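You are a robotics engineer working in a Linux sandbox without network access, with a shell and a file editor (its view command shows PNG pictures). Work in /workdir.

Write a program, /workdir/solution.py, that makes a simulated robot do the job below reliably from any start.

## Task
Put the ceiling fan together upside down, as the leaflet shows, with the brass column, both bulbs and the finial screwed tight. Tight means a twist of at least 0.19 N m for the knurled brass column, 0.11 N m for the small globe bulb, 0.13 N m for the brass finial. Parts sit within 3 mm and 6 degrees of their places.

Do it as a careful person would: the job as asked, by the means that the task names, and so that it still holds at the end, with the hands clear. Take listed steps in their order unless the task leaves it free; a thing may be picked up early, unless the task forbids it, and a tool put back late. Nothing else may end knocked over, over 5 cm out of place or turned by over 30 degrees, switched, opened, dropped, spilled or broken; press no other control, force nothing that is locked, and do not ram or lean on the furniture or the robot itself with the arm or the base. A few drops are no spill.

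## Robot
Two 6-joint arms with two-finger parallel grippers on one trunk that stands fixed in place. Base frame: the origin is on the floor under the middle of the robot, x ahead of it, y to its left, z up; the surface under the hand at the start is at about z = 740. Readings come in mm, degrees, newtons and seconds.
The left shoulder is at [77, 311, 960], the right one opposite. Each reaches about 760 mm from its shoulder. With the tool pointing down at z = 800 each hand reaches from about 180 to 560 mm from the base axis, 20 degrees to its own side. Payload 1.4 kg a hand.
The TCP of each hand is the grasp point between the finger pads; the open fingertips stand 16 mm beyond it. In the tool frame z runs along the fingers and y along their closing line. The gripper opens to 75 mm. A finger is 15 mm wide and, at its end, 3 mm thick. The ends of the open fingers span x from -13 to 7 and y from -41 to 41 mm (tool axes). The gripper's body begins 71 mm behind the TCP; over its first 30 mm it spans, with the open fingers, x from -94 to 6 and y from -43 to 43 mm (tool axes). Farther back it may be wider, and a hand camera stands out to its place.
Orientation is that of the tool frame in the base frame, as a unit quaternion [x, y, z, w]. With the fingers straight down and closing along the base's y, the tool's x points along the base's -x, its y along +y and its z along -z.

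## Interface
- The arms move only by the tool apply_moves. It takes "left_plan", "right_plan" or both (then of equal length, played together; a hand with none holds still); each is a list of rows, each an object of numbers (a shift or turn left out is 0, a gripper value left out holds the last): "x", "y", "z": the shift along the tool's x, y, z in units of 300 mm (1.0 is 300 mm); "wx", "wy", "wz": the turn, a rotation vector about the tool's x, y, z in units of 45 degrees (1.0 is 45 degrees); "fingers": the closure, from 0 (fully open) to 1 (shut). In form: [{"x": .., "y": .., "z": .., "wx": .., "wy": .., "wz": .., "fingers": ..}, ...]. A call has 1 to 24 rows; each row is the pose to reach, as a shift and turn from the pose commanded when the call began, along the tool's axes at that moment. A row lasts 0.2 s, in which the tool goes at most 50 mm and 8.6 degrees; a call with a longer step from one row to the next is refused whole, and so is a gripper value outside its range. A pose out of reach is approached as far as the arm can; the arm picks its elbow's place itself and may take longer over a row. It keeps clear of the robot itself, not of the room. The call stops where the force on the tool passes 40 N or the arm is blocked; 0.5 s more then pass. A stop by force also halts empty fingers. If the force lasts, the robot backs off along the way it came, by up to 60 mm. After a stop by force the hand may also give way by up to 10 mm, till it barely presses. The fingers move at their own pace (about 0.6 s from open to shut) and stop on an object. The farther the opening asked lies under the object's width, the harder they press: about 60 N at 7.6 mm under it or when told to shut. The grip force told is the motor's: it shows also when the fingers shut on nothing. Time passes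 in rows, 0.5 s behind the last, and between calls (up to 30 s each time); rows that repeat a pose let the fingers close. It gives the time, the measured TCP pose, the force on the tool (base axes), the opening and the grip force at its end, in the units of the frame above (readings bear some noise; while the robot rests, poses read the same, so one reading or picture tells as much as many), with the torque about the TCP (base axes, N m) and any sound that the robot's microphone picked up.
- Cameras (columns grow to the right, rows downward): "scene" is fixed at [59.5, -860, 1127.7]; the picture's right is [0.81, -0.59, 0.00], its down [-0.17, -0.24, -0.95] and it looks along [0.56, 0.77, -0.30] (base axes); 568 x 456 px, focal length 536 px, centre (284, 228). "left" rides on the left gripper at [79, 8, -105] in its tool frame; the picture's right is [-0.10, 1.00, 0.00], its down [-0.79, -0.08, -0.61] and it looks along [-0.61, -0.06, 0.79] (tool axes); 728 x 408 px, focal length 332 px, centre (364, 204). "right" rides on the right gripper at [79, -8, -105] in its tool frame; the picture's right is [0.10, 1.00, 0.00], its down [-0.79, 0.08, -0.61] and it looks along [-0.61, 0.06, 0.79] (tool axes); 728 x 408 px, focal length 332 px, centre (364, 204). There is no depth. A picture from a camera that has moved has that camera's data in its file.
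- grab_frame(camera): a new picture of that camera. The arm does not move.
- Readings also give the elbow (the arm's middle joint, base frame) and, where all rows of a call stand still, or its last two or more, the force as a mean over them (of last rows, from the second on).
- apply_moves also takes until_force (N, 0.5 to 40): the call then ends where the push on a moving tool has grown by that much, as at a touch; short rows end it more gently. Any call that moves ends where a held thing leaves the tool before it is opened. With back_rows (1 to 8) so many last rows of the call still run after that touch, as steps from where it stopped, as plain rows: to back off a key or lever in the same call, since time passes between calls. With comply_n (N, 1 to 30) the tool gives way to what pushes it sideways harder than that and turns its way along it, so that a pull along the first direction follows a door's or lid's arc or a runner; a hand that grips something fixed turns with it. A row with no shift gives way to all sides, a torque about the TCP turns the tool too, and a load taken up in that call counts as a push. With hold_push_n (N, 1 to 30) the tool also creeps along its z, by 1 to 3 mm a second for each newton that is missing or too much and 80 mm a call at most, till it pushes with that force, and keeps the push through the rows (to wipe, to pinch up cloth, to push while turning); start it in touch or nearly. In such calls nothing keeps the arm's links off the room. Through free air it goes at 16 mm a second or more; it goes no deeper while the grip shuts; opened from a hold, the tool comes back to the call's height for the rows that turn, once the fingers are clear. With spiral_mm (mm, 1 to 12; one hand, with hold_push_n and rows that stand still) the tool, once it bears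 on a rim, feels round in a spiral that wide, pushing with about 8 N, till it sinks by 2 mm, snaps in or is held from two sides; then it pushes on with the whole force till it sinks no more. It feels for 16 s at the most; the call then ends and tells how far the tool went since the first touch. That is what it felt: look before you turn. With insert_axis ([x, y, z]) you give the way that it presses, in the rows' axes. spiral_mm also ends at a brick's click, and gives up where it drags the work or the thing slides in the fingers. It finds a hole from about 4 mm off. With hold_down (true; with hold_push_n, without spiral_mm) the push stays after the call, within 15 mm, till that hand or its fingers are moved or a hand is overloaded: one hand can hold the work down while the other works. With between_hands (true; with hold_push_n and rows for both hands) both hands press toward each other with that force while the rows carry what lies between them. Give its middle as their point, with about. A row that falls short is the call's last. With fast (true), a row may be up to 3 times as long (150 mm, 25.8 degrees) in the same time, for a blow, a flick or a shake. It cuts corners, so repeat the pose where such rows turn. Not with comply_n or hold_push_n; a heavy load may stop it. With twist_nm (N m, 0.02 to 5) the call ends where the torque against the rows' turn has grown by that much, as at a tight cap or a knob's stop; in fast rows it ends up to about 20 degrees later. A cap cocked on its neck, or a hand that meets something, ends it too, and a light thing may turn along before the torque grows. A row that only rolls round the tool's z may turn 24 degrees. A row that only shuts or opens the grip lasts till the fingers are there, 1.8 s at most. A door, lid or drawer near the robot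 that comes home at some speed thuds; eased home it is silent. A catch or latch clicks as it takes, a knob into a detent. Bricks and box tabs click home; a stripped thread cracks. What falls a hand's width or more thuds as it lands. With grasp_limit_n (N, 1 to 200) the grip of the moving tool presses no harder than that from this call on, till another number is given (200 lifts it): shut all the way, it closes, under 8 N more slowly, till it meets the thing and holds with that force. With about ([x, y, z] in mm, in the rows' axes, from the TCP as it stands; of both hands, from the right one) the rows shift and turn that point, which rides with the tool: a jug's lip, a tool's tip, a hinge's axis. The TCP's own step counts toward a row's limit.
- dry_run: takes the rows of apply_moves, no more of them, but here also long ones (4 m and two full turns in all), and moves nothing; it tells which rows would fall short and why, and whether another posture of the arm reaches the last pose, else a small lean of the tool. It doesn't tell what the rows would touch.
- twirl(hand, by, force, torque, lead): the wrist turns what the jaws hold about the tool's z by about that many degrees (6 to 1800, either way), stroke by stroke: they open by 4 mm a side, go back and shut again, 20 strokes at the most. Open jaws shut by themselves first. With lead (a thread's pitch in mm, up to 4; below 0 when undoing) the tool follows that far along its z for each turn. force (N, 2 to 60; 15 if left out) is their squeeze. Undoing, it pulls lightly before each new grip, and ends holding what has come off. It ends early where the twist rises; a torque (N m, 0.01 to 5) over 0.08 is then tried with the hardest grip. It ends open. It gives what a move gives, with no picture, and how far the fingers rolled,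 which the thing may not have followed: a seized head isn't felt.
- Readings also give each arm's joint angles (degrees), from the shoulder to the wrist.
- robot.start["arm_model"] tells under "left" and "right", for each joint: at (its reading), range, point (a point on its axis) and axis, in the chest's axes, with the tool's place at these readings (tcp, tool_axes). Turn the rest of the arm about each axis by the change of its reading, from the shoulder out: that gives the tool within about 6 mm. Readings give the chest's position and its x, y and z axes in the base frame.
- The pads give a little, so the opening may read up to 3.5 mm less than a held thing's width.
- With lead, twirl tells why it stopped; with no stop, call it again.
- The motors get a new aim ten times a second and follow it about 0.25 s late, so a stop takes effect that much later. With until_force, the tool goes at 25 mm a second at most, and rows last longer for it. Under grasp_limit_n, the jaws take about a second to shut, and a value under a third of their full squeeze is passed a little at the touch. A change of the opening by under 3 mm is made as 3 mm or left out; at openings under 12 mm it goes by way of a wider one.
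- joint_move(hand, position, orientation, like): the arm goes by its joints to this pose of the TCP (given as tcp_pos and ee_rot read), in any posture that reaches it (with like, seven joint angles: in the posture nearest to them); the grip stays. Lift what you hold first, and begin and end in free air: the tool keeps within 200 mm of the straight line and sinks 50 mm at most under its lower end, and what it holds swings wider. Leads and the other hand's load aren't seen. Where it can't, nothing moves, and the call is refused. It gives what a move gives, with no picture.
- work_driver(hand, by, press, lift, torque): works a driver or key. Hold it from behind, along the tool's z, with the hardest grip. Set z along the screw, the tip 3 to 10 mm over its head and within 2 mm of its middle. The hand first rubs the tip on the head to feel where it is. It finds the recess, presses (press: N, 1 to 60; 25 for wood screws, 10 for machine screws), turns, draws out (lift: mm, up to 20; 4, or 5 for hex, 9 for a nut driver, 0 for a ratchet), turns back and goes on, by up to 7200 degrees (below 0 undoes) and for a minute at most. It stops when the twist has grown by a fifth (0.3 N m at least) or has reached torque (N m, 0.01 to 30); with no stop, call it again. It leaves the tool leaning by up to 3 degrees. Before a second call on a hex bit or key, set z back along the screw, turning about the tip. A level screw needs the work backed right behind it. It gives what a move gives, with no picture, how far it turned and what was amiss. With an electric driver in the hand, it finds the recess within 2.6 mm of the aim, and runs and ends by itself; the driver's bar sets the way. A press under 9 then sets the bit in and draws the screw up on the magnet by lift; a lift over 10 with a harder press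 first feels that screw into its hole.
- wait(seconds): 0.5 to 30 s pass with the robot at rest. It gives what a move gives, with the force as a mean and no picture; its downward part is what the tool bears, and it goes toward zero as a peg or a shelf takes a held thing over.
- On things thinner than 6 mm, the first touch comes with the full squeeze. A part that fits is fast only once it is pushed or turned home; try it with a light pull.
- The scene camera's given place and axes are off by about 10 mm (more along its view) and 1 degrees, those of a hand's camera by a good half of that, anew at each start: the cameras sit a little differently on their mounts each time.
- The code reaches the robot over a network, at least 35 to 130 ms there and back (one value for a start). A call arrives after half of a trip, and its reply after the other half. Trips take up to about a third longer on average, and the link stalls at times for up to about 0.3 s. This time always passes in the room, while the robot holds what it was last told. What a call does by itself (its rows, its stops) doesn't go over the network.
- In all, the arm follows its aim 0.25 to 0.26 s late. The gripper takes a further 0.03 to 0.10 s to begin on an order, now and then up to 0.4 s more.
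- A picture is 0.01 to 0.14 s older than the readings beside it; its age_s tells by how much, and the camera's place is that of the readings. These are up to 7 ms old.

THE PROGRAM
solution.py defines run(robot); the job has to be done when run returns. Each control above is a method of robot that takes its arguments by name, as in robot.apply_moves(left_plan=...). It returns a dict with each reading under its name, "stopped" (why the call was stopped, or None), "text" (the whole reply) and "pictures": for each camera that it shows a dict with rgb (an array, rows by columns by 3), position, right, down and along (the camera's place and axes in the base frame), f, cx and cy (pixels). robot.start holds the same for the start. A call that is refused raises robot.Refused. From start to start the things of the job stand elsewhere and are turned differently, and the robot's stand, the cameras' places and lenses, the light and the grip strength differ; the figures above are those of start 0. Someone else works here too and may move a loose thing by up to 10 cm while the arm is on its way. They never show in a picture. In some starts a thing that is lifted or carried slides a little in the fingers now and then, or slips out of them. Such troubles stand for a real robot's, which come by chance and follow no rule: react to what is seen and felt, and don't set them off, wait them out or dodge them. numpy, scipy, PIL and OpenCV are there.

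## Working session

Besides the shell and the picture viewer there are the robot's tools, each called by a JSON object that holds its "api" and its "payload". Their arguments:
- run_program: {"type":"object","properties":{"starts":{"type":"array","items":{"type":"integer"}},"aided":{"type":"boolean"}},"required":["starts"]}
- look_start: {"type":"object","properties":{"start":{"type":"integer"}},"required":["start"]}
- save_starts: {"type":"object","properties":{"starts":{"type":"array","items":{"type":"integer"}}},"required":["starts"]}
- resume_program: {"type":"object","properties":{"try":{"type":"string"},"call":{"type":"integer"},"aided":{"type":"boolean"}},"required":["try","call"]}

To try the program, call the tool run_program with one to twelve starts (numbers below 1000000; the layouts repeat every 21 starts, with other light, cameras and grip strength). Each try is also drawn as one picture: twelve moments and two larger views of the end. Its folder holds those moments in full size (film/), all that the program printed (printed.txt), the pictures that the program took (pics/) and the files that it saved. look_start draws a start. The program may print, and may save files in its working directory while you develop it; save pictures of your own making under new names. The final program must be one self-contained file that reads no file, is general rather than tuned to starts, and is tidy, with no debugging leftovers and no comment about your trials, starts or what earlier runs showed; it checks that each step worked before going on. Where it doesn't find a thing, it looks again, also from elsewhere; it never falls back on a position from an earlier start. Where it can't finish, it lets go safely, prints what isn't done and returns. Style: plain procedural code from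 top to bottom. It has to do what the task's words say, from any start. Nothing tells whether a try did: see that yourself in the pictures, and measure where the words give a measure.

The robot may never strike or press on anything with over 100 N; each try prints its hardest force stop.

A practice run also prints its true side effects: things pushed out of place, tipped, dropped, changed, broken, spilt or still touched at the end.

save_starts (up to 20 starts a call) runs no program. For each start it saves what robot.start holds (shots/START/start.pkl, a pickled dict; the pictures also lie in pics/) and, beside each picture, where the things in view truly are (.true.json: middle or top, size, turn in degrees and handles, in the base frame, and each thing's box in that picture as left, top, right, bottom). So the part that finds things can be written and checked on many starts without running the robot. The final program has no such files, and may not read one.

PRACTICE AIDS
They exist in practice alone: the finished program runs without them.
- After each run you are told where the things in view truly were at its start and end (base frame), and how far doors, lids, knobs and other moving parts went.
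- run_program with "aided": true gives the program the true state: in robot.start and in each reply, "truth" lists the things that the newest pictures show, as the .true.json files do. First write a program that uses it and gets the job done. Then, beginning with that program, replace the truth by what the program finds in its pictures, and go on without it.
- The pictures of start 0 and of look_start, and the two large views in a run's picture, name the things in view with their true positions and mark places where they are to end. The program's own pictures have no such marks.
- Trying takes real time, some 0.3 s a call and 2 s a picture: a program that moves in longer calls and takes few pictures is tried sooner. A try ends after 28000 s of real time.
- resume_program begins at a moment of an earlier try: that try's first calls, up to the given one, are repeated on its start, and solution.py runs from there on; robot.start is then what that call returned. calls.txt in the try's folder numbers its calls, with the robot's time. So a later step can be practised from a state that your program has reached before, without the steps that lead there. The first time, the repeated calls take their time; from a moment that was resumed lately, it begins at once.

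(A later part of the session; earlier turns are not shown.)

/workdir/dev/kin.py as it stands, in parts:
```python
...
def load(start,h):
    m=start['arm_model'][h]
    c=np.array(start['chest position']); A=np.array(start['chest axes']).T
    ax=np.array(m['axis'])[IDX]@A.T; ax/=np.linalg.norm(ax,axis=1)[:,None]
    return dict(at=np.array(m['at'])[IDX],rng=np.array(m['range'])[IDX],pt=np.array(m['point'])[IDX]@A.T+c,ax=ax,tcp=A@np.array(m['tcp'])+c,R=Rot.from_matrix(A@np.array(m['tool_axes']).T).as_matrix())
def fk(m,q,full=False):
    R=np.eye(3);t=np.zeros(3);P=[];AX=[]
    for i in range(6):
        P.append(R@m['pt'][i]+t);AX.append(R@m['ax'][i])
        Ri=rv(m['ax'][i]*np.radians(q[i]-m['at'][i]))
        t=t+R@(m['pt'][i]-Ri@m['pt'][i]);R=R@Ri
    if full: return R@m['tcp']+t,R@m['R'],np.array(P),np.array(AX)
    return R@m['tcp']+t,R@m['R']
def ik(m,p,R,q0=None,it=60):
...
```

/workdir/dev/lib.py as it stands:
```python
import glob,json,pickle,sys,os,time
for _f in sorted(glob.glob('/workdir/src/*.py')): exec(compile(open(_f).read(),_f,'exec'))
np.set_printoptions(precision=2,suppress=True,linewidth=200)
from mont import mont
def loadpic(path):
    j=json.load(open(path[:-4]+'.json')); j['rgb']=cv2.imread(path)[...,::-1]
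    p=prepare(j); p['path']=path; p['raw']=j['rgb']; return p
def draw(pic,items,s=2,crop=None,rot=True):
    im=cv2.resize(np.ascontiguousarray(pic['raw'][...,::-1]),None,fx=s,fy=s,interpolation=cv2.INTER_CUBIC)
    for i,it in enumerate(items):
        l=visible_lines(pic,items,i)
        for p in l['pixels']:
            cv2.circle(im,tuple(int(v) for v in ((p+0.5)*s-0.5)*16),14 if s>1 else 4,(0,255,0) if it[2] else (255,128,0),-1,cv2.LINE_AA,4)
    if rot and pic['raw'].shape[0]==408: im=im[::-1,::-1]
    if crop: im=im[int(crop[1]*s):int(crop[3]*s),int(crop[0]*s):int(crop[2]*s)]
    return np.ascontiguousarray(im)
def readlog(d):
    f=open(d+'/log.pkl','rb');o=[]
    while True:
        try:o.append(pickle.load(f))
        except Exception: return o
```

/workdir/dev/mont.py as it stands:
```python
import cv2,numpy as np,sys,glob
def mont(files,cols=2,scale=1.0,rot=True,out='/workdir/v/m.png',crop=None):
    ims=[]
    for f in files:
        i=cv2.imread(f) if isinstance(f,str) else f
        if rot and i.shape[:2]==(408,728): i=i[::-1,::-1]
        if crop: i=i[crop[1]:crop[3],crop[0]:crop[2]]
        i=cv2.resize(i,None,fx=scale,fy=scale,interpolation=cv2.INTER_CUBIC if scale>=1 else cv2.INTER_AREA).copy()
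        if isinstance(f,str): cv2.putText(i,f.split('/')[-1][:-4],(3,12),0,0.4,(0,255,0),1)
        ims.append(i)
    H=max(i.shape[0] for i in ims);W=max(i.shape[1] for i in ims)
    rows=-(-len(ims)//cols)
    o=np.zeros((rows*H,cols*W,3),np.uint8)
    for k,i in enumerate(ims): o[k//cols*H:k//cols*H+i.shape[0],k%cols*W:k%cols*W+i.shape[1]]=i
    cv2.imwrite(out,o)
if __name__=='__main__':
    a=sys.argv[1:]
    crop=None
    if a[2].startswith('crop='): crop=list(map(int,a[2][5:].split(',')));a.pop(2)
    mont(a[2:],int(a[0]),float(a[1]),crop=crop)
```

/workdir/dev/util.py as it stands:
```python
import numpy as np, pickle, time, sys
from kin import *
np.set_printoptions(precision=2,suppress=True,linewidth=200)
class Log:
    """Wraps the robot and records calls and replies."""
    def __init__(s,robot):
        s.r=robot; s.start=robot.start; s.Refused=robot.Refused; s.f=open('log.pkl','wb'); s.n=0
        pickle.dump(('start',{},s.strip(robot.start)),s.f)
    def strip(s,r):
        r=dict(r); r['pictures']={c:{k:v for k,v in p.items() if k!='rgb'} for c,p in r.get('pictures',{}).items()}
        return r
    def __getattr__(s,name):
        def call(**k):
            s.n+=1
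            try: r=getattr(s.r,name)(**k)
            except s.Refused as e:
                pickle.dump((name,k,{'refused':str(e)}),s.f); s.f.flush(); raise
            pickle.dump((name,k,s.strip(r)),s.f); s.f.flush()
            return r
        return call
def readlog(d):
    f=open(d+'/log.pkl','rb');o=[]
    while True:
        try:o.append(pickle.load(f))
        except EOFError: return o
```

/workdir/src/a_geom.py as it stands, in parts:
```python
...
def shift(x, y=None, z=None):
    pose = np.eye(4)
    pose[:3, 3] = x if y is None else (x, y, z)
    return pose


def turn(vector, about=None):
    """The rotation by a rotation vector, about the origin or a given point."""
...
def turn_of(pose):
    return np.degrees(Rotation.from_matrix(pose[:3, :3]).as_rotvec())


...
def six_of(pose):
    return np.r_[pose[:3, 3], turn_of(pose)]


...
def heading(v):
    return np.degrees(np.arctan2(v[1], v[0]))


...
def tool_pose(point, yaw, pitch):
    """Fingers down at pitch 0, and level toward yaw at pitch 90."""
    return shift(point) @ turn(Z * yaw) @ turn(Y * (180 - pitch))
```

```bash
cd /workdir && python -c "
import pickle,json
s=pickle.load(open('shots/0/start.pkl','rb'))
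print(s.keys())
print(s['text'][:3000])
print(s['arm_model']['right'])
"; ls shots/0; cat shots/0/*scene.true.json | head -c 3000
```

```text
dict_keys(['stopped', 'text', 't', 'left_tcp_pos', 'left_ee_rot', 'left_contact_force', 'left_torque', 'left_opening', 'left_grasp_force', 'left_joint angles', 'left_elbow', 'right_tcp_pos', 'right_ee_rot', 'right_contact_force', 'right_torque', 'right_opening', 'right_grasp_force', 'right_joint angles', 'right_elbow', 'chest position', 'chest axes', 'pictures', 'arm_model'])
t: 0.0
left_tcp_pos: [263.3, 466.8, 991.4]
left_ee_rot: [-0.005, 1.0, 0.004, -0.004]
left_contact_force: [-0.4, 0.3, 0.9]
left_torque: [0.02, 0.01, 0.0]
left_opening: 75.0
left_grasp_force: 0.0
left_joint angles: [-33.7, 5.8, 0.0, 95.9, 78.3, 90.7, -33.1]
left_elbow: [99.0, 326.0, 1222.9]
right_tcp_pos: [311.4, -119.1, 994.2]
right_ee_rot: [-0.009, 1.0, -0.002, 0.002]
right_contact_force: [-0.1, -0.1, 0.0]
right_torque: [-0.03, 0.0, -0.01]
right_opening: 75.0
right_grasp_force: 0.0
right_joint angles: [31.8, 16.6, 0.0, 82.3, 81.1, 90.3, 30.7]
right_elbow: [141.1, -249.9, 1213.0]
chest position: [0.1, -0.0, 960.0]
chest axes: [[1.0, -0.0004, 0.0], [0.0004, 1.0, 0.0], [0.0, 0.0, 1.0]]
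{'at': [31.76, 16.61, 0.0, 82.28, 81.06, 90.28, 30.66], 'range': [[-148.0, 173.0], [-88.0, 118.0], [0.0, 0.0], [2.0, 175.0], [-88.0, 88.0], [2.0, 178.0], [-118.0, 118.0]], 'point': [[60.0, -300.0, -40.9], [77.0, -289.5, 0.0], [77.0, -289.5, 0.0], [141.2, -249.7, 253.0], [354.9, -117.4, 274.4], [388.5, -96.6, 200.4], [355.0, -117.5, 165.1]], 'axis': [[0.0, 0.0, 1.0], [-0.5264, 0.8502, 0.0], [0.0, 0.0, 0.0], [-0.5264, 0.8502, 0.0], [-0.5264, 0.8502, 0.0], [-0.8502, -0.5264, -0.0009], [0.0033, -0.0037, -1.0]], 'slides': [False, False, False, False, False, False, False], 'tcp': [311.5, -118.9, 34.0], 'tool_axes': [[-0.9998, -0.0192, -0.0032], [-0.0192, 0.9998, -0.0038], [0.0033, -0.0037, -1.0]]}
pics
start.pklcat: 'shots/0/*scene.true.json': No such file or directory
```

```bash
cd /workdir && ls shots/0/pics; python - <<'E'
import json,glob
for f in glob.glob('shots/0/pics/*scene*.true.json'):
    for t in json.load(open(f)) if isinstance(json.load(open(f)),list) else json.load(open(f)).get('things',[]): print(t)
E
ls runs/007_start9/pics/*.png | sed 's/.*\///' | tr '\n' ' '; python dev/mont.py 2 1 runs/007_start9/pics/{000_right,021_left,036_right,047_right,053_right,069_right}.png
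```

```text
000_left.json
000_left.png
000_left.true.json
000_right.json
000_right.png
000_right.true.json
000_scene.json
000_scene.png
000_scene.true.json
{'name': 'ceiling fan motor', 'centre': [565.0, 0.0, 835.0], 'size': [172.0, 172.0, 172.0], 'yaw': -90.0, 'tilt': 0, 'foot_top_z': [749.0, 921.0], 'box': [197, 182, 287, 283]}
{'name': 'fan paddle', 'centre': [498.0, 521.0, 754.0], 'size': [267.0, 89.0, 36.0], 'yaw': -35.0, 'tilt': 11, 'foot_top_z': [724.0, 785.0], 'box': [65, 208, 169, 222]}
{'name': 'fan paddle', 'centre': [507.0, 325.0, 764.0], 'size': [267.0, 89.0, 36.0], 'yaw': 0.0, 'tilt': 3, 'foot_top_z': [739.0, 788.0], 'box': [90, 215, 203, 239]}
{'name': 'fan paddle', 'centre': [507.0, -325.0, 764.0], 'size': [267.0, 89.0, 36.0], 'yaw': 0.0, 'tilt': 3, 'foot_top_z': [739.0, 788.0], 'box': [243, 302, 405, 363]}
{'name': 'fan paddle', 'centre': [507.0, -450.0, 764.0], 'size': [267.0, 89.0, 36.0], 'yaw': 0.0, 'tilt': 3, 'foot_top_z': [739.0, 788.0], 'box': [303, 333, 478, 413]}
{'name': 'hub cover', 'centre': [565.0, 185.0, 766.0], 'size': [136.0, 136.0, 34.0], 'yaw': -90.0, 'tilt': 0, 'foot_top_z': [749.0, 783.0], 'box': [168, 227, 206, 256]}
{'name': 'lamp pan', 'centre': [740.0, 390.0, 762.0], 'size': [168.0, 168.0, 26.0], 'yaw': -90.0, 'tilt': 0, 'foot_top_z': [749.0, 775.0], 'box': [191, 200, 254, 222]}
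{'name': 'amber lamp shade', 'centre': [763.0, -429.0, 801.0], 'size': [156.0, 152.0, 104.0], 'yaw': -96.0, 'tilt': 0, 'foot_top_z': [749.0, 853.0], 'box': [447, 255, 561, 349]}
{'name': 'thick black washer', 'centre': [336.0, 172.0, 752.0], 'size': [34.0, 34.0, 9.0], 'yaw': 125.0, 'tilt': 29, 'foot_top_z': [737.0, 767.0], 'box': [88, 261, 106, 276]}
{'name': 'knurled brass column', 'centre': [395.0, 45.0, 799.0], 'size': [24.0, 24.0, 101.0], 'yaw': -90.0, 'tilt': 0, 'foot_top_z': [749.0, 850.0], 'box': [141, 230, 157, 285]}
{'name': 'small globe bulb', 'centre': [469.0, -172.0, 761.0], 'size': [32.0, 32.0, 54.0], 'yaw': -84.0, 'tilt': 74, 'foot_top_z': [736.0, 786.0], 'box': [236, 293, 256, 321]}
{'name': 'small globe bulb', 'centre': [719.0, -62.0, 761.0], 'size': [32.0, 32.0, 54.0], 'yaw': -24.0, 'tilt': 74, 'foot_top_z': [736.0, 786.0], 'box': [311, 246, 338, 263]}
{'name': 'brass finial', 'centre': [355.0, -89.0, 761.0], 'size': [24.0, 24.0, 29.0], 'yaw': -170.0, 'tilt': 90, 'foot_top_z': [744.0, 778.0], 'box': [147, 298, 166, 315]}
{'name': 'tan felt board', 'centre': [585.0, 0.0, 756.0], 'size': [1040.0, 490.0, 33.0], 'yaw': -90.0, 'tilt': 0, 'foot_top_z': [740.0, 773.0], 'box': [55, 199, 568, 456]}
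000_left.png 000_right.png 000_scene.png 006_right.png 009_right.png 013_right.png 016_right.png 021_left.png 024_left.png 028_left.png 032_right.png 036_right.png 039_right.png 043_right.png 047_right.png 050_right.png 053_right.png 057_right.png 061_right.png 064_right.png 069_right.png 072_right.png 076_right.png 079_right.png 083_right.png 086_right.png 090_right.png 093_right.png 097_right.png 100_right.png 104_right.png 107_right.png 112_left.png 116_left.png 120_left.png 124_left.png 129_left.png 132_left.png 135_left.png 139_left.png 
```

View /workdir/v/m.png

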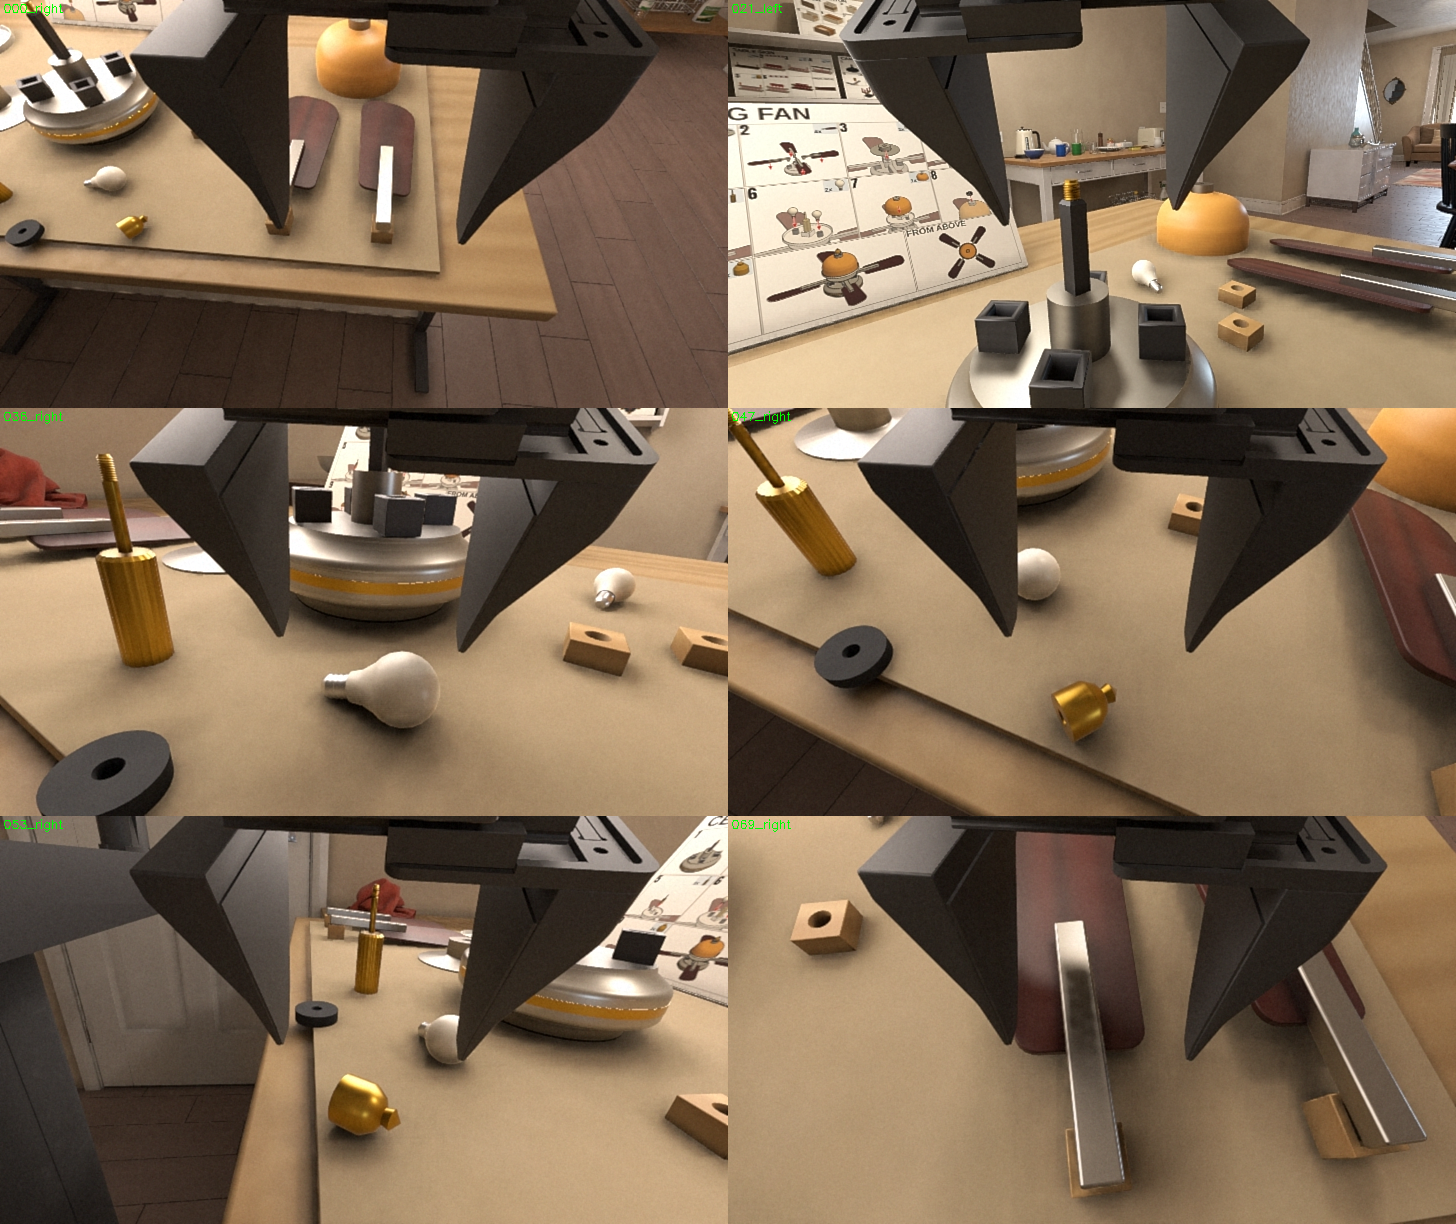

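```bash
cd /workdir/dev && cat > t6.py <<'E'
from lib import *
import kin
for run in ('007_start9','006_start1','006_start3'):
    log=readlog('/workdir/runs/'+run)
    for h in ('right','left'):
        m=kin.load(log[0][2],h); E=[]
        for n,k,r in log:
            if h+'_tcp_pos' in r:
                p,R=kin.fk(m,np.array(r[h+'_joint angles'])[kin.IDX])
                E.append(np.r_[p-r[h+'_tcp_pos'],np.degrees((Rotation.from_matrix(R)*Rotation.from_quat(r[h+'_ee_rot']).inv()).as_rotvec())])
        E=np.array(E);print(run,h,len(E),E.mean(0),E.std(0),np.abs(E).max(0))
log=readlog('/workdir/runs/006_start1')
for n,k,r in log[1:14]:
    print(n,{a:(b if not isinstance(b,list) or not isinstance(b[0],dict) else (len(b),b[-1])) for a,b in k.items()},r.get('right_joint angles'),r.get('right_tcp_pos'))
print(log[5][2]['text'])
E
python t6.py; head -c 1500 ../runs/006_start1/printed.txt
```

```text
007_start9 right 84 [ 0.03 -0.13 -0.02  0.01  0.   -0.02] [0.23 0.23 0.24 0.05 0.06 0.07] [0.55 0.63 0.6  0.15 0.21 0.18]
007_start9 left 84 [ 0.23 -0.15  0.11  0.   -0.01  0.  ] [0.21 0.22 0.27 0.05 0.07 0.05] [0.66 0.79 0.61 0.16 0.16 0.15]
006_start1 right 43 [ 0.07 -0.32 -0.1  -0.02  0.   -0.04] [0.23 0.27 0.38 0.04 0.06 0.07] [0.5  0.87 0.98 0.12 0.16 0.17]
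006_start1 left 43 [ 0.29 -0.46 -0.27 -0.11 -0.03 -0.02] [0.13 0.08 0.14 0.02 0.03 0.  ] [0.54 0.49 0.34 0.11 0.1  0.02]
006_start3 right 43 [-0.09 -0.26 -0.08 -0.    0.   -0.03] [0.21 0.28 0.3  0.04 0.06 0.07] [0.68 0.81 0.74 0.12 0.15 0.17]
006_start3 left 43 [ 0.05 -0.46  0.15 -0.03  0.01 -0.03] [0.06 0.08 0.02 0.   0.   0.02] [0.24 0.49 0.15 0.03 0.01 0.06]
joint_move {'hand': 'right', 'position': [480.0, -150.0, 950.0], 'orientation': [-0.1503837331804353, 0.8528685319524432, 0.08682408883346517, 0.49240387650610407]} [19.9, 4.8, 0.0, 126.7, -6.1, 90.4, 1.3] [469.8, -152.1, 930.8]
wait {'seconds': 0.5} [19.9, 4.5, 0.0, 126.8, -10.1, 90.4, 0.4] [480.8, -149.0, 945.0]
wait {'seconds': 1} [19.8, 4.4, 0.0, 126.8, -10.1, 90.4, 0.4] [480.7, -149.1, 944.9]
apply_moves {'right_plan': (1, {'x': np.float64(0.0), 'y': np.float64(0.0), 'z': np.float64(0.0)})} [19.8, 4.4, 0.0, 126.8, -10.1, 90.4, 0.4] [480.6, -149.1, 944.8]
apply_moves {'right_plan': (1, {'x': np.float64(-0.005773502691896257), 'y': np.float64(0.0), 'z': np.float64(-0.003333333333333334)})} [19.8, 4.4, 0.0, 126.8, -10.1, 90.4, 0.4] [480.6, -149.2, 945.3]
apply_moves {'right_plan': (1, {'x': np.float64(-0.005773502691896257), 'y': np.float64(0.0), 'z': np.float64(-0.003333333333333334)})} [19.8, 4.2, 0.0, 126.8, -10.1, 90.4, 0.4] [480.6, -149.0, 946.7]
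apply_moves {'right_plan': (1, {'x': np.float64(-0.005773502691896257), 'y': np.float64(0.0), 'z': np.float64(-0.003333333333333334)})} [19.8, 4.0, 0.0, 126.8, -10.0, 90.4, 0.3] [480.8, -149.3, 947.8]
apply_moves {'right_plan': (1, {'x': np.float64(-0.005773502691896257), 'y': np.float64(0.0), 'z': np.float64(-0.003333333333333334)})} [19.8, 3.9, 0.0, 126.8, -10.0, 90.4, 0.3] [480.8, -149.4, 948.2]
apply_moves {'right_plan': (1, {'x': np.float64(-0.005773502691896257), 'y': np.float64(0.0), 'z': np.float64(-0.003333333333333334)})} [19.8, 3.6, 0.0, 126.8, -9.9, 90.4, 0.3] [480.5, -149.5, 950.6]
apply_moves {'right_plan': (1, {'x': np.float64(-0.005773502691896257), 'y': np.float64(0.0), 'z': np.float64(-0.003333333333333334)})} [19.8, 3.4, 0.0, 126.8, -9.5, 90.4, 0.3] [479.7, -149.9, 950.3]
apply_moves {'right_plan': (1, {'x': np.float64(0.005773502691896257), 'y': np.float64(0.0), 'z': np.float64(0.003333333333333334)})} [19.8, 3.4, 0.0, 126.8, -9.5, 90.4, 0.3] [479.6, -149.9, 950.3]
apply_moves {'right_plan': (1, {'x': np.float64(0.005773502691896257), 'y': np.float64(0.0), 'z': np.float64(0.003333333333333334)})} [19.8, 3.4, 0.0, 126.8, -9.5, 90.4, 0.3] [479.7, -150.0, 950.3]
apply_moves {'right_plan': (1, {'x': np.float64(0.005773502691896257), 'y': np.float64(0.0), 'z': np.float64(0.003333333333333334)})} [19.8, 3.4, 0.0, 126.8, -9.5, 90.4, 0.3] [479.7, -149.9, 950.3]
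t: 6.0
left_tcp_pos: [275.8, 444.4, 991.4]
left_ee_rot: [-0.006, 1.0, 0.001, -0.011]
left_contact_force: [-0.3, -0.4, -0.3]
left_torque: [0.02, 0.0, -0.01]
left_opening: 74.9
left_grasp_force: 0.0
left_joint angles: [-28.8, 6.5, 0.0, 95.4, 79.2, 90.6, -28.1]
left_elbow: [103.8, 323.9, 1222.0]
right_tcp_pos: [480.6, -149.2, 945.3]
right_ee_rot: [-0.146, 0.858, 0.083, 0.484]
right_contact_force: [1.1, 0.8, -0.6]
right_torque: [0.0, 0.01, -0.02]
right_opening: 74.9
right_grasp_force: 0.1
right_joint angles: [19.8, 4.4, 0.0, 126.8, -10.1, 90.4, 0.4]
right_elbow: [98.0, -285.9, 1223.0]
right joints allow a turn about the tool's z of: [120.0, -120.0]
chest position: [0.1, -0.2, 959.8]
chest axes: [[1.0, 0.0, 0.0], [0.0, 1.0, 0.0], [0.0, 0.0, 1.0]]
jm t 1.4 dp [-10.2  -2.1 -19.2] dr [-1.   5.3 -1.3] dq [ 0.3  1.4 -0.8  4.8  0.8  1.5] F [2.8, 1.0, 1.1] [-0.05, 0.05, -0.01] fk [ 0.  -0.1 -0.4]
w  t 2.6 dp [ 0.8  1.  -5. ] dr [-0.3  1.2 -0.8] dq [ 0.3  1.1 -0.7  0.8  0.8  0.6] F [1.9, 1.9, 0.2] [-0.02, 0.01, -0.02] fk [-0.   0.  -0.7]
w  t 4.3 dp [ 0.7  0.9 -5.1] dr [-0.3  1.2 -0.8] dq [ 0.2  1.  -0.7  0.8  0.8  0.6] F [1.4, 0.2, 0.5] [-0.02, 0.05, -0.03] fk [ 0.3 -0.6  0.1]
[0, 0, 0] t 5.1 dp [ 0.6  0.9 -5.2] dr [-0.3  1.2 -0.8] dq [ 0.2  1.  -0.7  0.8  0.8  0.6] F [1.5, 1.3, 0.6] [-0.04, 0.02, -0.02] fk [ 0.4 -0.6  0.2]
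[0, 0, 2] t 6.0 dp [ 0.6  0.8 -6.7] dr [-0.3  1.1 -0.6] dq [ 0.2  1.2 -0.5  0.3  0.8  0.6] F [1.1, 0.8, -0.6] [0.0, 0.01, -0.02] fk [ 0.4 -0.5 -0.3]
[0, 0, 2] t 6.8 dp [ 0.6  1.  -7.3] dr [-0.2  0.9 -0.6] dq [ 0.2  1.3 -0.2 -0.2  0.8  0.6] F [1.8, 0.8, 0.5] [0.02, 0.04, 0.02] fk [ 0.5 -0.7 -0.2]
[0, 0, 2] t 7.7 dp [ 0.8  0.7 -8.2] dr [-0.2  0.8 -0.6] dq [ 0.2  1.3  0.1 -0.6  0.8  0.5] F [2.0, 0.9, 0.0] [-0.01, -0.02, -0.03] fk [ 0.1 -0.5 -0.1]
[0, 0, 2] t 8.5 dp [ 0.8  0.6 -9.8] dr [-0.2  0.8 -0.6] dq [ 0.2  1.4  0.4 -1.1  0.8  0.5] F [0.8, 2.6, -0.1] [-0.02, 0.0, -0.03] fk [ 0.1 -0.4  0.2]
[0, 0, 2] t 9.5 dp [ 0.5  0.5 -9.4] dr [-0.1  0.5 -0.6] dq [ 0.2  1.3  0.7 -1.5  0.8  0.5] F [1.2, 0.8, -1.6] [0.0, 0.0, -0.04] fk [ 0.2 -0.4 -0.3]
[0, 0, 2] t 10.3 dp [ -0.3   0.1 -11.7] dr [-0.1  0.7 -0.6] dq [ 0.2  1.3  1.  -1.5  0.8  0.5] F [0.9, -0.1, -0.8] [0.02, -0.02, -0.03] fk [-0.  -0.4  0.2]
[0, 0, -2] t 11.
```

```bash
cd /workdir && sed -E 's/ F \[.*//; s/ dr \[[^]]*\]//' runs/006_start1/printed.txt | cut -c1-110 | head -60
```

```text
jm t 1.4 dp [-10.2  -2.1 -19.2] dq [ 0.3  1.4 -0.8  4.8  0.8  1.5]
w  t 2.6 dp [ 0.8  1.  -5. ] dq [ 0.3  1.1 -0.7  0.8  0.8  0.6]
w  t 4.3 dp [ 0.7  0.9 -5.1] dq [ 0.2  1.  -0.7  0.8  0.8  0.6]
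[0, 0, 0] t 5.1 dp [ 0.6  0.9 -5.2] dq [ 0.2  1.  -0.7  0.8  0.8  0.6]
[0, 0, 2] t 6.0 dp [ 0.6  0.8 -6.7] dq [ 0.2  1.2 -0.5  0.3  0.8  0.6]
[0, 0, 2] t 6.8 dp [ 0.6  1.  -7.3] dq [ 0.2  1.3 -0.2 -0.2  0.8  0.6]
[0, 0, 2] t 7.7 dp [ 0.8  0.7 -8.2] dq [ 0.2  1.3  0.1 -0.6  0.8  0.5]
[0, 0, 2] t 8.5 dp [ 0.8  0.6 -9.8] dq [ 0.2  1.4  0.4 -1.1  0.8  0.5]
[0, 0, 2] t 9.5 dp [ 0.5  0.5 -9.4] dq [ 0.2  1.3  0.7 -1.5  0.8  0.5]
[0, 0, 2] t 10.3 dp [ -0.3   0.1 -11.7] dq [ 0.2  1.3  1.  -1.5  0.8  0.5]
[0, 0, -2] t 11.2 dp [-0.4  0.1 -9.7] dq [ 0.2  1.1  0.7 -1.1  0.8  0.5]
[0, 0, -2] t 12.1 dp [-0.3  0.  -7.7] dq [ 0.2  0.9  0.4 -0.6  0.8  0.5]
[0, 0, -2] t 12.9 dp [-0.3  0.1 -5.7] dq [ 0.2  0.7  0.1 -0.1  0.8  0.5]
[0, 0, -2] t 13.8 dp [-0.3  0.  -3.8] dq [ 0.2  0.5 -0.2  0.4  0.8  0.5]
[0, 0, -2] t 14.7 dp [-0.3  0.  -1.9] dq [ 0.2  0.4 -0.5  0.8  0.8  0.5]
[0, 0, -2] t 15.5 dp [0.9 0.6 1.2] dq [ 0.2  0.1 -0.7  0.9  0.8  0.5]
[0, 2, 0] t 16.3 dp [ 0.7 -0.6  1.7] dq [-0.  -0.  -0.5  0.8  0.5  0.4]
[0, 2, 0] t 17.2 dp [ 0.4 -1.3  1.6] dq [-0.1 -0.2 -0.3  0.8  0.3  0.2]
[0, 2, 0] t 18.0 dp [ 0.3 -3.   1.6] dq [-0.5 -0.3 -0.2  0.8  0.   0.1]
[0, 2, 0] t 18.9 dp [-0.8 -3.   1.6] dq [-0.4 -0.4 -0.   0.8 -0.2 -0. ]
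[0, 2, 0] t 19.7 dp [-1.9 -1.9  1.3] dq [-0.3 -0.6  0.1  0.8 -0.5 -0.2]
[0, -2, 0] t 20.6 dp [-1.7 -0.4  1.4] dq [-0.1 -0.4 -0.   0.7 -0.2 -0. ]
[0, -2, 0] t 21.4 dp [-1.2  0.5  1.6] dq [ 0.1 -0.3 -0.2  0.7  0.   0.1]
[0, -2, 0] t 22.4 dp [-1.1  2.   1.2] dq [ 0.4 -0.2 -0.3  0.7  0.3  0.2]
[0, -2, 0] t 23.2 dp [-1.1  3.7  1.2] dq [ 0.6 -0.  -0.5  0.7  0.5  0.4]
[0, -2, 0] t 24.1 dp [0.  2.4 1.2] dq [ 0.5  0.1 -0.6  0.7  0.8  0.5]
[2, 0, 0] t 24.9 dp [-1.9  2.1  1.1] dq [ 0.5 -0.3 -0.1  0.7  0.9  0.6]
[2, 0, 0] t 25.8 dp [-3.6  1.1  0.7] dq [ 0.6 -0.7  0.2  0.7  0.9  0.6]
[2, 0, 0] t 26.7 dp [-5.5  0.9  0.6] dq [ 0.6 -1.1  0.6  0.6  1.   0.6]
[2, 0, 0] t 27.6 dp [-7.  -0.2 -2.8] dq [ 0.6 -0.9  1.1  0.6  1.   0.7]
[-2, 0, 0] t 28.4 dp [-4.9 -0.2 -2.7] dq [ 0.5 -0.6  0.6  0.6  0.9  0.6]
[-2, 0, 0] t 29.2 dp [-2.9 -0.2 -2.5] dq [ 0.4 -0.2  0.2  0.7  0.8  0.5]
[-2, 0, 0] t 30.1 dp [-0.9 -0.2 -2.5] dq [ 0.1  0.2 -0.2  0.7  0.7  0.5]
[-2, 0, 0] t 31.0 dp [ 1.  -0.2 -2.4] dq [ 0.1  0.6 -0.6  0.7  0.6  0.4]
[50, 0, 0] t 32.3 dp [-4.1  1.3  1.9] dq [ 0.6 -1.1  1.4 -1.   1.2  0.7]
[0, 0, 0] t 33.2 dp [-4.   1.6  2. ] dq [ 0.6 -1.   1.4 -1.   1.   0.6]
[0, 0, -50] t 34.4 dp [-1.2  1.6  5.5] dq [ 0.4 -0.8 -0.7  2.   0.9  0.5]
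[0, 0, 0] t 35.3 dp [1.9 2.6 9. ] dq [ 0.4 -0.8 -0.7  0.8  0.9  0.5]
[0, 50, 0] t 36.5 dp [-4.3 -1.8  1.1] dq [-0.4 -1.   1.6 -0.7 -1.3 -0.8]
[0, 0, 0] t 37.4 dp [-4.  -3.   0.8] dq [-0.4 -1.   1.5 -0.7 -0.7 -0.6]
[0, 0, 50] t 38.7 dp [  0.7  -1.2 -12.1] dq [-0.4  1.2  1.4 -2.5 -0.7 -0.6]
[0, 0, 0] t 39.5 dp [ -2.1  -2.4 -15.5] dq [-0.4  1.2  1.4 -1.4 -0.7 -0.5]
85.98772478103638 1798449050.6251535
```

```bash
cd /workdir && cat > dev/arm0.py <<'E'
"""Simple arm layer for experiments."""
from lib import *
import kin
from util import Log
BASE={'left':np.array([60,300,0.]),'right':np.array([60,-300,0.])}
DEAD=np.array([.5,1.0,1.0,1.1,.8,.6])
def pose_of(r,h):
    T=shift(np.array(r[h+'_tcp_pos']));T[:3,:3]=Rotation.from_quat(r[h+'_ee_rot']).as_matrix();return T
class Arms:
    def __init__(s,robot):
        s.r=Log(robot); s.last=robot.start; s.m={h:kin.load(robot.start,h) for h in BASE}
        s.cmd={h:pose_of(robot.start,h) for h in BASE}
    def pose(s,h): return pose_of(s.last,h)
    def q(s,h): return np.array(s.last[h+'_joint angles'])[kin.IDX]
    def FK(s,h,q):
        p,R=kin.fk(s.m[h],q);T=shift(p);T[:3,:3]=R;return T
    def IK(s,h,T,q0=None): return kin.ik(s.m[h],T[:3,3],T[:3,:3],s.q(h) if q0 is None else q0)
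    def jm(s,h,T,wait=0.6):
        s.last=s.r.joint_move(hand=h,position=list(map(float,T[:3,3])),orientation=list(map(float,Rotation.from_matrix(T[:3,:3]).as_quat())))
        s.cmd[h]=T.copy()
        if wait: s.wait(wait)
    def wait(s,t=0.5): s.last=s.r.wait(seconds=t)
    def rows(s,h,Ts,fingers=None):
        out=[]
        for T in Ts:
            d=six_of(inv(s.cmd[h])@T)/[300,300,300,45,45,45]
            row=dict(zip(('x','y','z','wx','wy','wz'),map(float,d)))
            if fingers is not None: row['fingers']=float(fingers)
            out.append(row)
        return out
    def play(s,h,Ts,fingers=None,**k):
        for i in range(0,len(Ts),24):
            s.last=s.r.apply_moves(**{h+'_plan':s.rows(h,Ts[i:i+24],fingers)},**k); s.cmd[h]=Ts[i:i+24][-1].copy()
            if s.last['stopped']: print('STOPPED',s.last['stopped']); break
        return s.last
    def path(s,A,B,mm=25,deg=7):
        d=B[:3,3]-A[:3,3]; w=turn_of(B@inv(A)); n=int(max(np.linalg.norm(d)/mm,np.linalg.norm(w)/deg))+1
        out=[]
        for u in np.arange(1,n+1)/n:
            T=turn(w*u)@A;T[:3,3]=A[:3,3]+d*u;out.append(T)
        return out
    def line(s,h,B,mm=25,fingers=None,hold=1,**k):
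        return s.play(h,s.path(s.cmd[h],B,mm)+[B]*hold,fingers,**k)
    def go(s,h,B,mm=25,bias=0,hold=1,**k):
        """line with friction feed-forward"""
        q=s.q(h); Ts=[]; sg=np.zeros(6); prev=s.cmd[h]
        for T in s.path(s.pose(h),B,mm):
            q2,e=s.IK(h,T,q); sg=np.clip(sg+(q2-q)/0.15,-1,1); q=q2
            C=s.FK(h,q+sg*DEAD+bias); Ts+=s.path(prev,C,48,8.4); prev=C
        return s.play(h,Ts+[Ts[-1]]*hold,**k)
    def grip(s,h,opening,**k):
        return s.play(h,[s.cmd[h]]*1,fingers=1-opening/75,**k)
    def pic(s,c): return s.r.grab_frame(camera=c)['pictures'][c]
    def say(s,h,tag,B=None):
        l=s.last; print(tag,'t',l['t'],'p',np.array(l[h+'_tcp_pos']),'' if B is None else six_of(s.pose(h)@inv(B)@shift(B[:3,3]))-np.r_[B[:3,3],0,0,0],'F',l.get(h+'_mean force',l[h+'_contact_force']),l[h+'_torque'],'o',l[h+'_opening'],l[h+'_grasp_force'],'lag',(s.IK(h,s.cmd[h])[0]-s.q(h)).round(1),flush=True)
def truths(start):
    T={}
    for t in start['truth']: T.setdefault(t['name'],[]).append(np.array(t['centre']))
    return T
def radial(h,p,pitch,dyaw=0): return tool_pose(p,heading(np.array(p)-BASE[h])+dyaw,pitch)
E
cat > solution.py <<'E'
import sys
sys.path.insert(0,'/workdir/dev')
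from arm0 import *
def run(robot):
    A=Arms(robot); T=truths(robot.start)
    mo=T['ceiling fan motor'][0]; h='right'
    A.jm('left',tool_pose([330,300,1000],0,10)); A.jm(h,tool_pose([330,-300,1000],0,10))
    G=radial(h,[mo[0],mo[1],888],55,-15)
    A.jm(h,shift(0,0,70)@G@shift(0,0,-40)); A.say(h,'pre')
    A.go(h,G); A.say(h,'at',G); A.pic(h)
    A.grip(h,0); A.say(h,'grip'); A.pic(h)
    for k in range(8):
        A.line(h,shift(0,0,12)@A.cmd[h],hold=3); A.say(h,'up')
        if A.pose(h)[2,3]>G[2,3]+25: break
    A.pic(h);A.pic('scene')
    A.line(h,shift(-110,-20,0)@A.cmd[h],mm=10,hold=3); A.say(h,'moved');A.pic('scene')
    for j in range(k+1):
        A.line(h,shift(0,0,-12)@A.cmd[h],hold=3); A.say(h,'down')
    A.grip(h,75); A.pic(h)
    A.line(h,shift(0,0,70)@A.cmd[h]@shift(0,0,-40)); A.pic(h);A.pic('scene')
E
```

```text
(no output)
```

{"api": "run_program", "payload": {"starts": [0], "aided": true}}

```text
start 0: the program ran to its end; ended at 39 s after 35 calls; force stops 0; side effects: fan finial on the floor; picture: runs/008_start0/film.png
truly, at the start (base frame, mm): ceiling fan motor middle [565.0, 0.0, 835.0], turned -90.0 degrees; fan paddle middle [498.0, 521.0, 754.0], turned -35.0 degrees; fan paddle middle [507.0, 325.0, 764.0], turned 0.0 degrees; fan paddle middle [507.0, -325.0, 764.0], turned 0.0 degrees; fan paddle middle [507.0, -450.0, 764.0], turned 0.0 degrees; hub cover middle [565.0, 185.0, 766.0], turned -90.0 degrees; lamp pan middle [740.0, 390.0, 762.0], turned -90.0 degrees; amber lamp shade middle [763.0, -429.0, 801.0], turned -96.0 degrees; thick black washer middle [336.0, 172.0, 752.0], turned 125.0 degrees; knurled brass column middle [395.0, 45.0, 799.0], turned -90.0 degrees; small globe bulb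 middle [469.0, -172.0, 761.0], turned -84.0 degrees; small globe bulb middle [719.0, -62.0, 761.0], turned -24.0 degrees; brass finial middle [355.0, -89.0, 761.0], turned -170.0 degrees; tan felt board middle [585.0, 0.0, 756.0], turned -90.0 degrees
truly, at the end (base frame, mm): ceiling fan motor middle [437.0, -46.0, 835.0], turned -71.0 degrees; fan paddle middle [498.0, 521.0, 754.0], turned -35.0 degrees; fan paddle middle [507.0, 325.0, 764.0], turned 0.0 degrees; fan paddle middle [507.0, -325.0, 764.0], turned 0.0 degrees; fan paddle middle [507.0, -450.0, 764.0], turned 0.0 degrees; hub cover middle [565.0, 185.0, 766.0], turned -90.0 degrees; lamp pan middle [740.0, 390.0, 762.0], turned -90.0 degrees; amber lamp shade middle [763.0, -429.0, 801.0], turned -96.0 degrees; thick black washer middle [336.0, 172.0, 752.0], turned 126.0 degrees; knurled brass column middle [395.0, 45.0, 799.0], turned -90.0 degrees; small globe bulb middle [469.0, -172.0, 761.0], turned -84.0 degrees; small globe bulb middle [719.0, -62.0, 761.0], turned -24.0 degrees; tan felt board middle [585.0, 0.0, 756.0], turned -90.0 degrees
-0.03, 0.01, 0.02] o 75.0 0.1 lag [-0.1  0.8 -1.3 -0.9  0.9  0.7]
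at t 8.7 p [563.8  -0.5 886.1] [-1.2  -0.5  -1.9  -0.09  0.3   0.07] F [-1.8, -1.1, -0.4] [-0.05, 0.04, -0.04] o 75.0 0.1 lag [-0.4  1.1 -1.3 -1.1 -0.6 -0.3]
grip t 10.1 p [563.9   4.  887.5]  F [-2.57, -0.79, 0.18] [-0.19, -0.09, -0.3] o 15.0 59.8 lag [-0.6  1.  -1.3 -0.4  0.1 -0.5]
up t 11.6 p [563.2   3.4 888.3]  F [-1.68, 1.34, -2.73] [-0.25, -0.28, -0.32] o 14.7 59.7 lag [-0.6 -0.1 -1.8  0.4  0.1 -0.5]
up t 12.9 p [561.4   2.6 888.8]  F [-1.39, 2.06, -3.47] [-0.29, -0.27, -0.36] o 14.4 59.9 lag [-0.6 -0.9 -2.3  0.9  0.1 -0.5]
up t 14.3 p [557.6   0.1 889.3]  F [-2.04, 1.17, -3.09] [-0.06, -0.28, -0.48] o 13.2 59.9 lag [-0.6 -1.7 -2.4 -0.3 -0.1 -0.9]
up t 15.6 p [554.6  -1.6 890.2]  F [-0.94, 1.48, -5.91] [-0.11, -0.26, -0.31] o 12.0 59.9 lag [-0.6 -2.4 -3.  -0.6 -0.1 -1.4]
up t 17.0 p [552.   -2.3 890.8]  F [1.76, 1.63, -10.98] [-0.02, -0.35, -0.09] o 11.7 60.6 lag [-0.6 -2.9 -3.9 -0.2  0.5 -0.8]
up t 18.4 p [547.4  -5.6 891. ]  F [1.19, 0.73, -13.0] [0.17, -0.3, -0.1] o 11.7 59.6 lag [-0.4 -3.5 -4.4 -1.4  0.9 -0.9]
up t 19.8 p [542.9  -9.2 891.4]  F [0.22, 0.0, -15.07] [0.26, -0.32, -0.12] o 11.7 60.1 lag [-0.3 -3.9 -5.2 -2.4  1.1 -1.2]
up t 21.1 p [536.  -13.9 891.9]  F [-1.25, -1.18, -17.25] [0.39, -0.25, -0.15] o 11.7 59.7 lag [-0.2 -4.2 -5.8 -4.3  1.3 -1.9]
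moved t 24.9 p [437.  -36.  893.8]  F [5.74, 3.03, -17.33] [0.38, -0.08, -0.13] o 11.7 59.7 lag [ 0.8 -7.7 -2.1 -5.6  3.  -1.4]
down t 26.3 p [436.4 -35.7 893.5]  F [6.93, 3.69, -13.44] [-0.03, 0.38, -0.03] o 11.7 60.1 lag [ 0.7 -6.4 -1.6 -6.3  2.8 -1.3]
down t 27.7 p [436.6 -36.2 892.4]  F [5.08, 1.89, -9.79] [0.23, 0.44, 0.05] o 11.7 60.1 lag [ 0.6 -5.3 -1.2 -7.   2.5 -1.3]
down t 29.1 p [437.1 -36.4 891.5]  F [2.73, 0.2, -5.88] [0.29, 0.49, 0.09] o 11.7 60.1 lag [ 0.6 -3.9 -0.7 -7.6  2.3 -1.3]
down t 30.4 p [437.4 -37.  890.8]  F [0.21, -1.86, -1.73] [0.35, 0.51, 0.14] o 11.7 60.2 lag [ 0.6 -2.5 -0.5 -8.3  2.  -1.3]
down t 31.8 p [437.6 -37.4 890. ]  F [-3.41, -3.66, 2.83] [0.41, 0.52, 0.19] o 11.7 60.0 lag [ 0.6 -1.  -0.2 -9.1  1.8 -1.3]
down t 33.2 p [437.6 -37.7 889.2]  F [-7.0, -5.54, 7.19] [0.43, 0.51, 0.17] o 11.7 60.4 lag [  0.5   0.4   0.1 -10.    1.7  -1.2]
down t 34.6 p [437.9 -37.7 888.3]  F [-11.11, -7.93, 12.32] [0.5, 0.53, 0.24] o 11.7 60.2 lag [  0.4   2.    0.2 -10.9   1.2  -1. ]
down t 35.9 p [439.2 -36.8 887.7]  F [-14.78, -9.78, 16.33] [0.36, 0.42, 0.3] o 12.0 59.3 lag [  0.2   3.6   0.3 -11.3   0.7  -0.5]
```

```bash
cd /workdir && ls runs/008_start0 runs/008_start0/pics runs/008_start0/film | tr '\n' ' '; python dev/mont.py 2 1 $(ls runs/008_start0/pics/*.png | tail -8 | grep -v 000_ | head -6)
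```

```text
runs/008_start0: calls.txt film film.png log.pkl pics printed.txt solution.py  runs/008_start0/film: 00_0s.png 01_6s.png 02_12s.png 03_12s.png 04_17s.png 05_21s.png 06_25s.png 07_30s.png 08_36s.png 09_36s.png 10_39s.png 11_39s.png  runs/008_start0/pics: 000_left.json 000_left.png 000_right.json 000_right.png 000_scene.json 000_scene.png 009_right.json 009_right.png 011_right.json 011_right.png 022_right.json 022_right.png 023_scene.json 023_scene.png 025_scene.json 025_scene.png 037_right.json 037_right.png 039_right.json 039_right.png 040_scene.json 040_scene.png 
```

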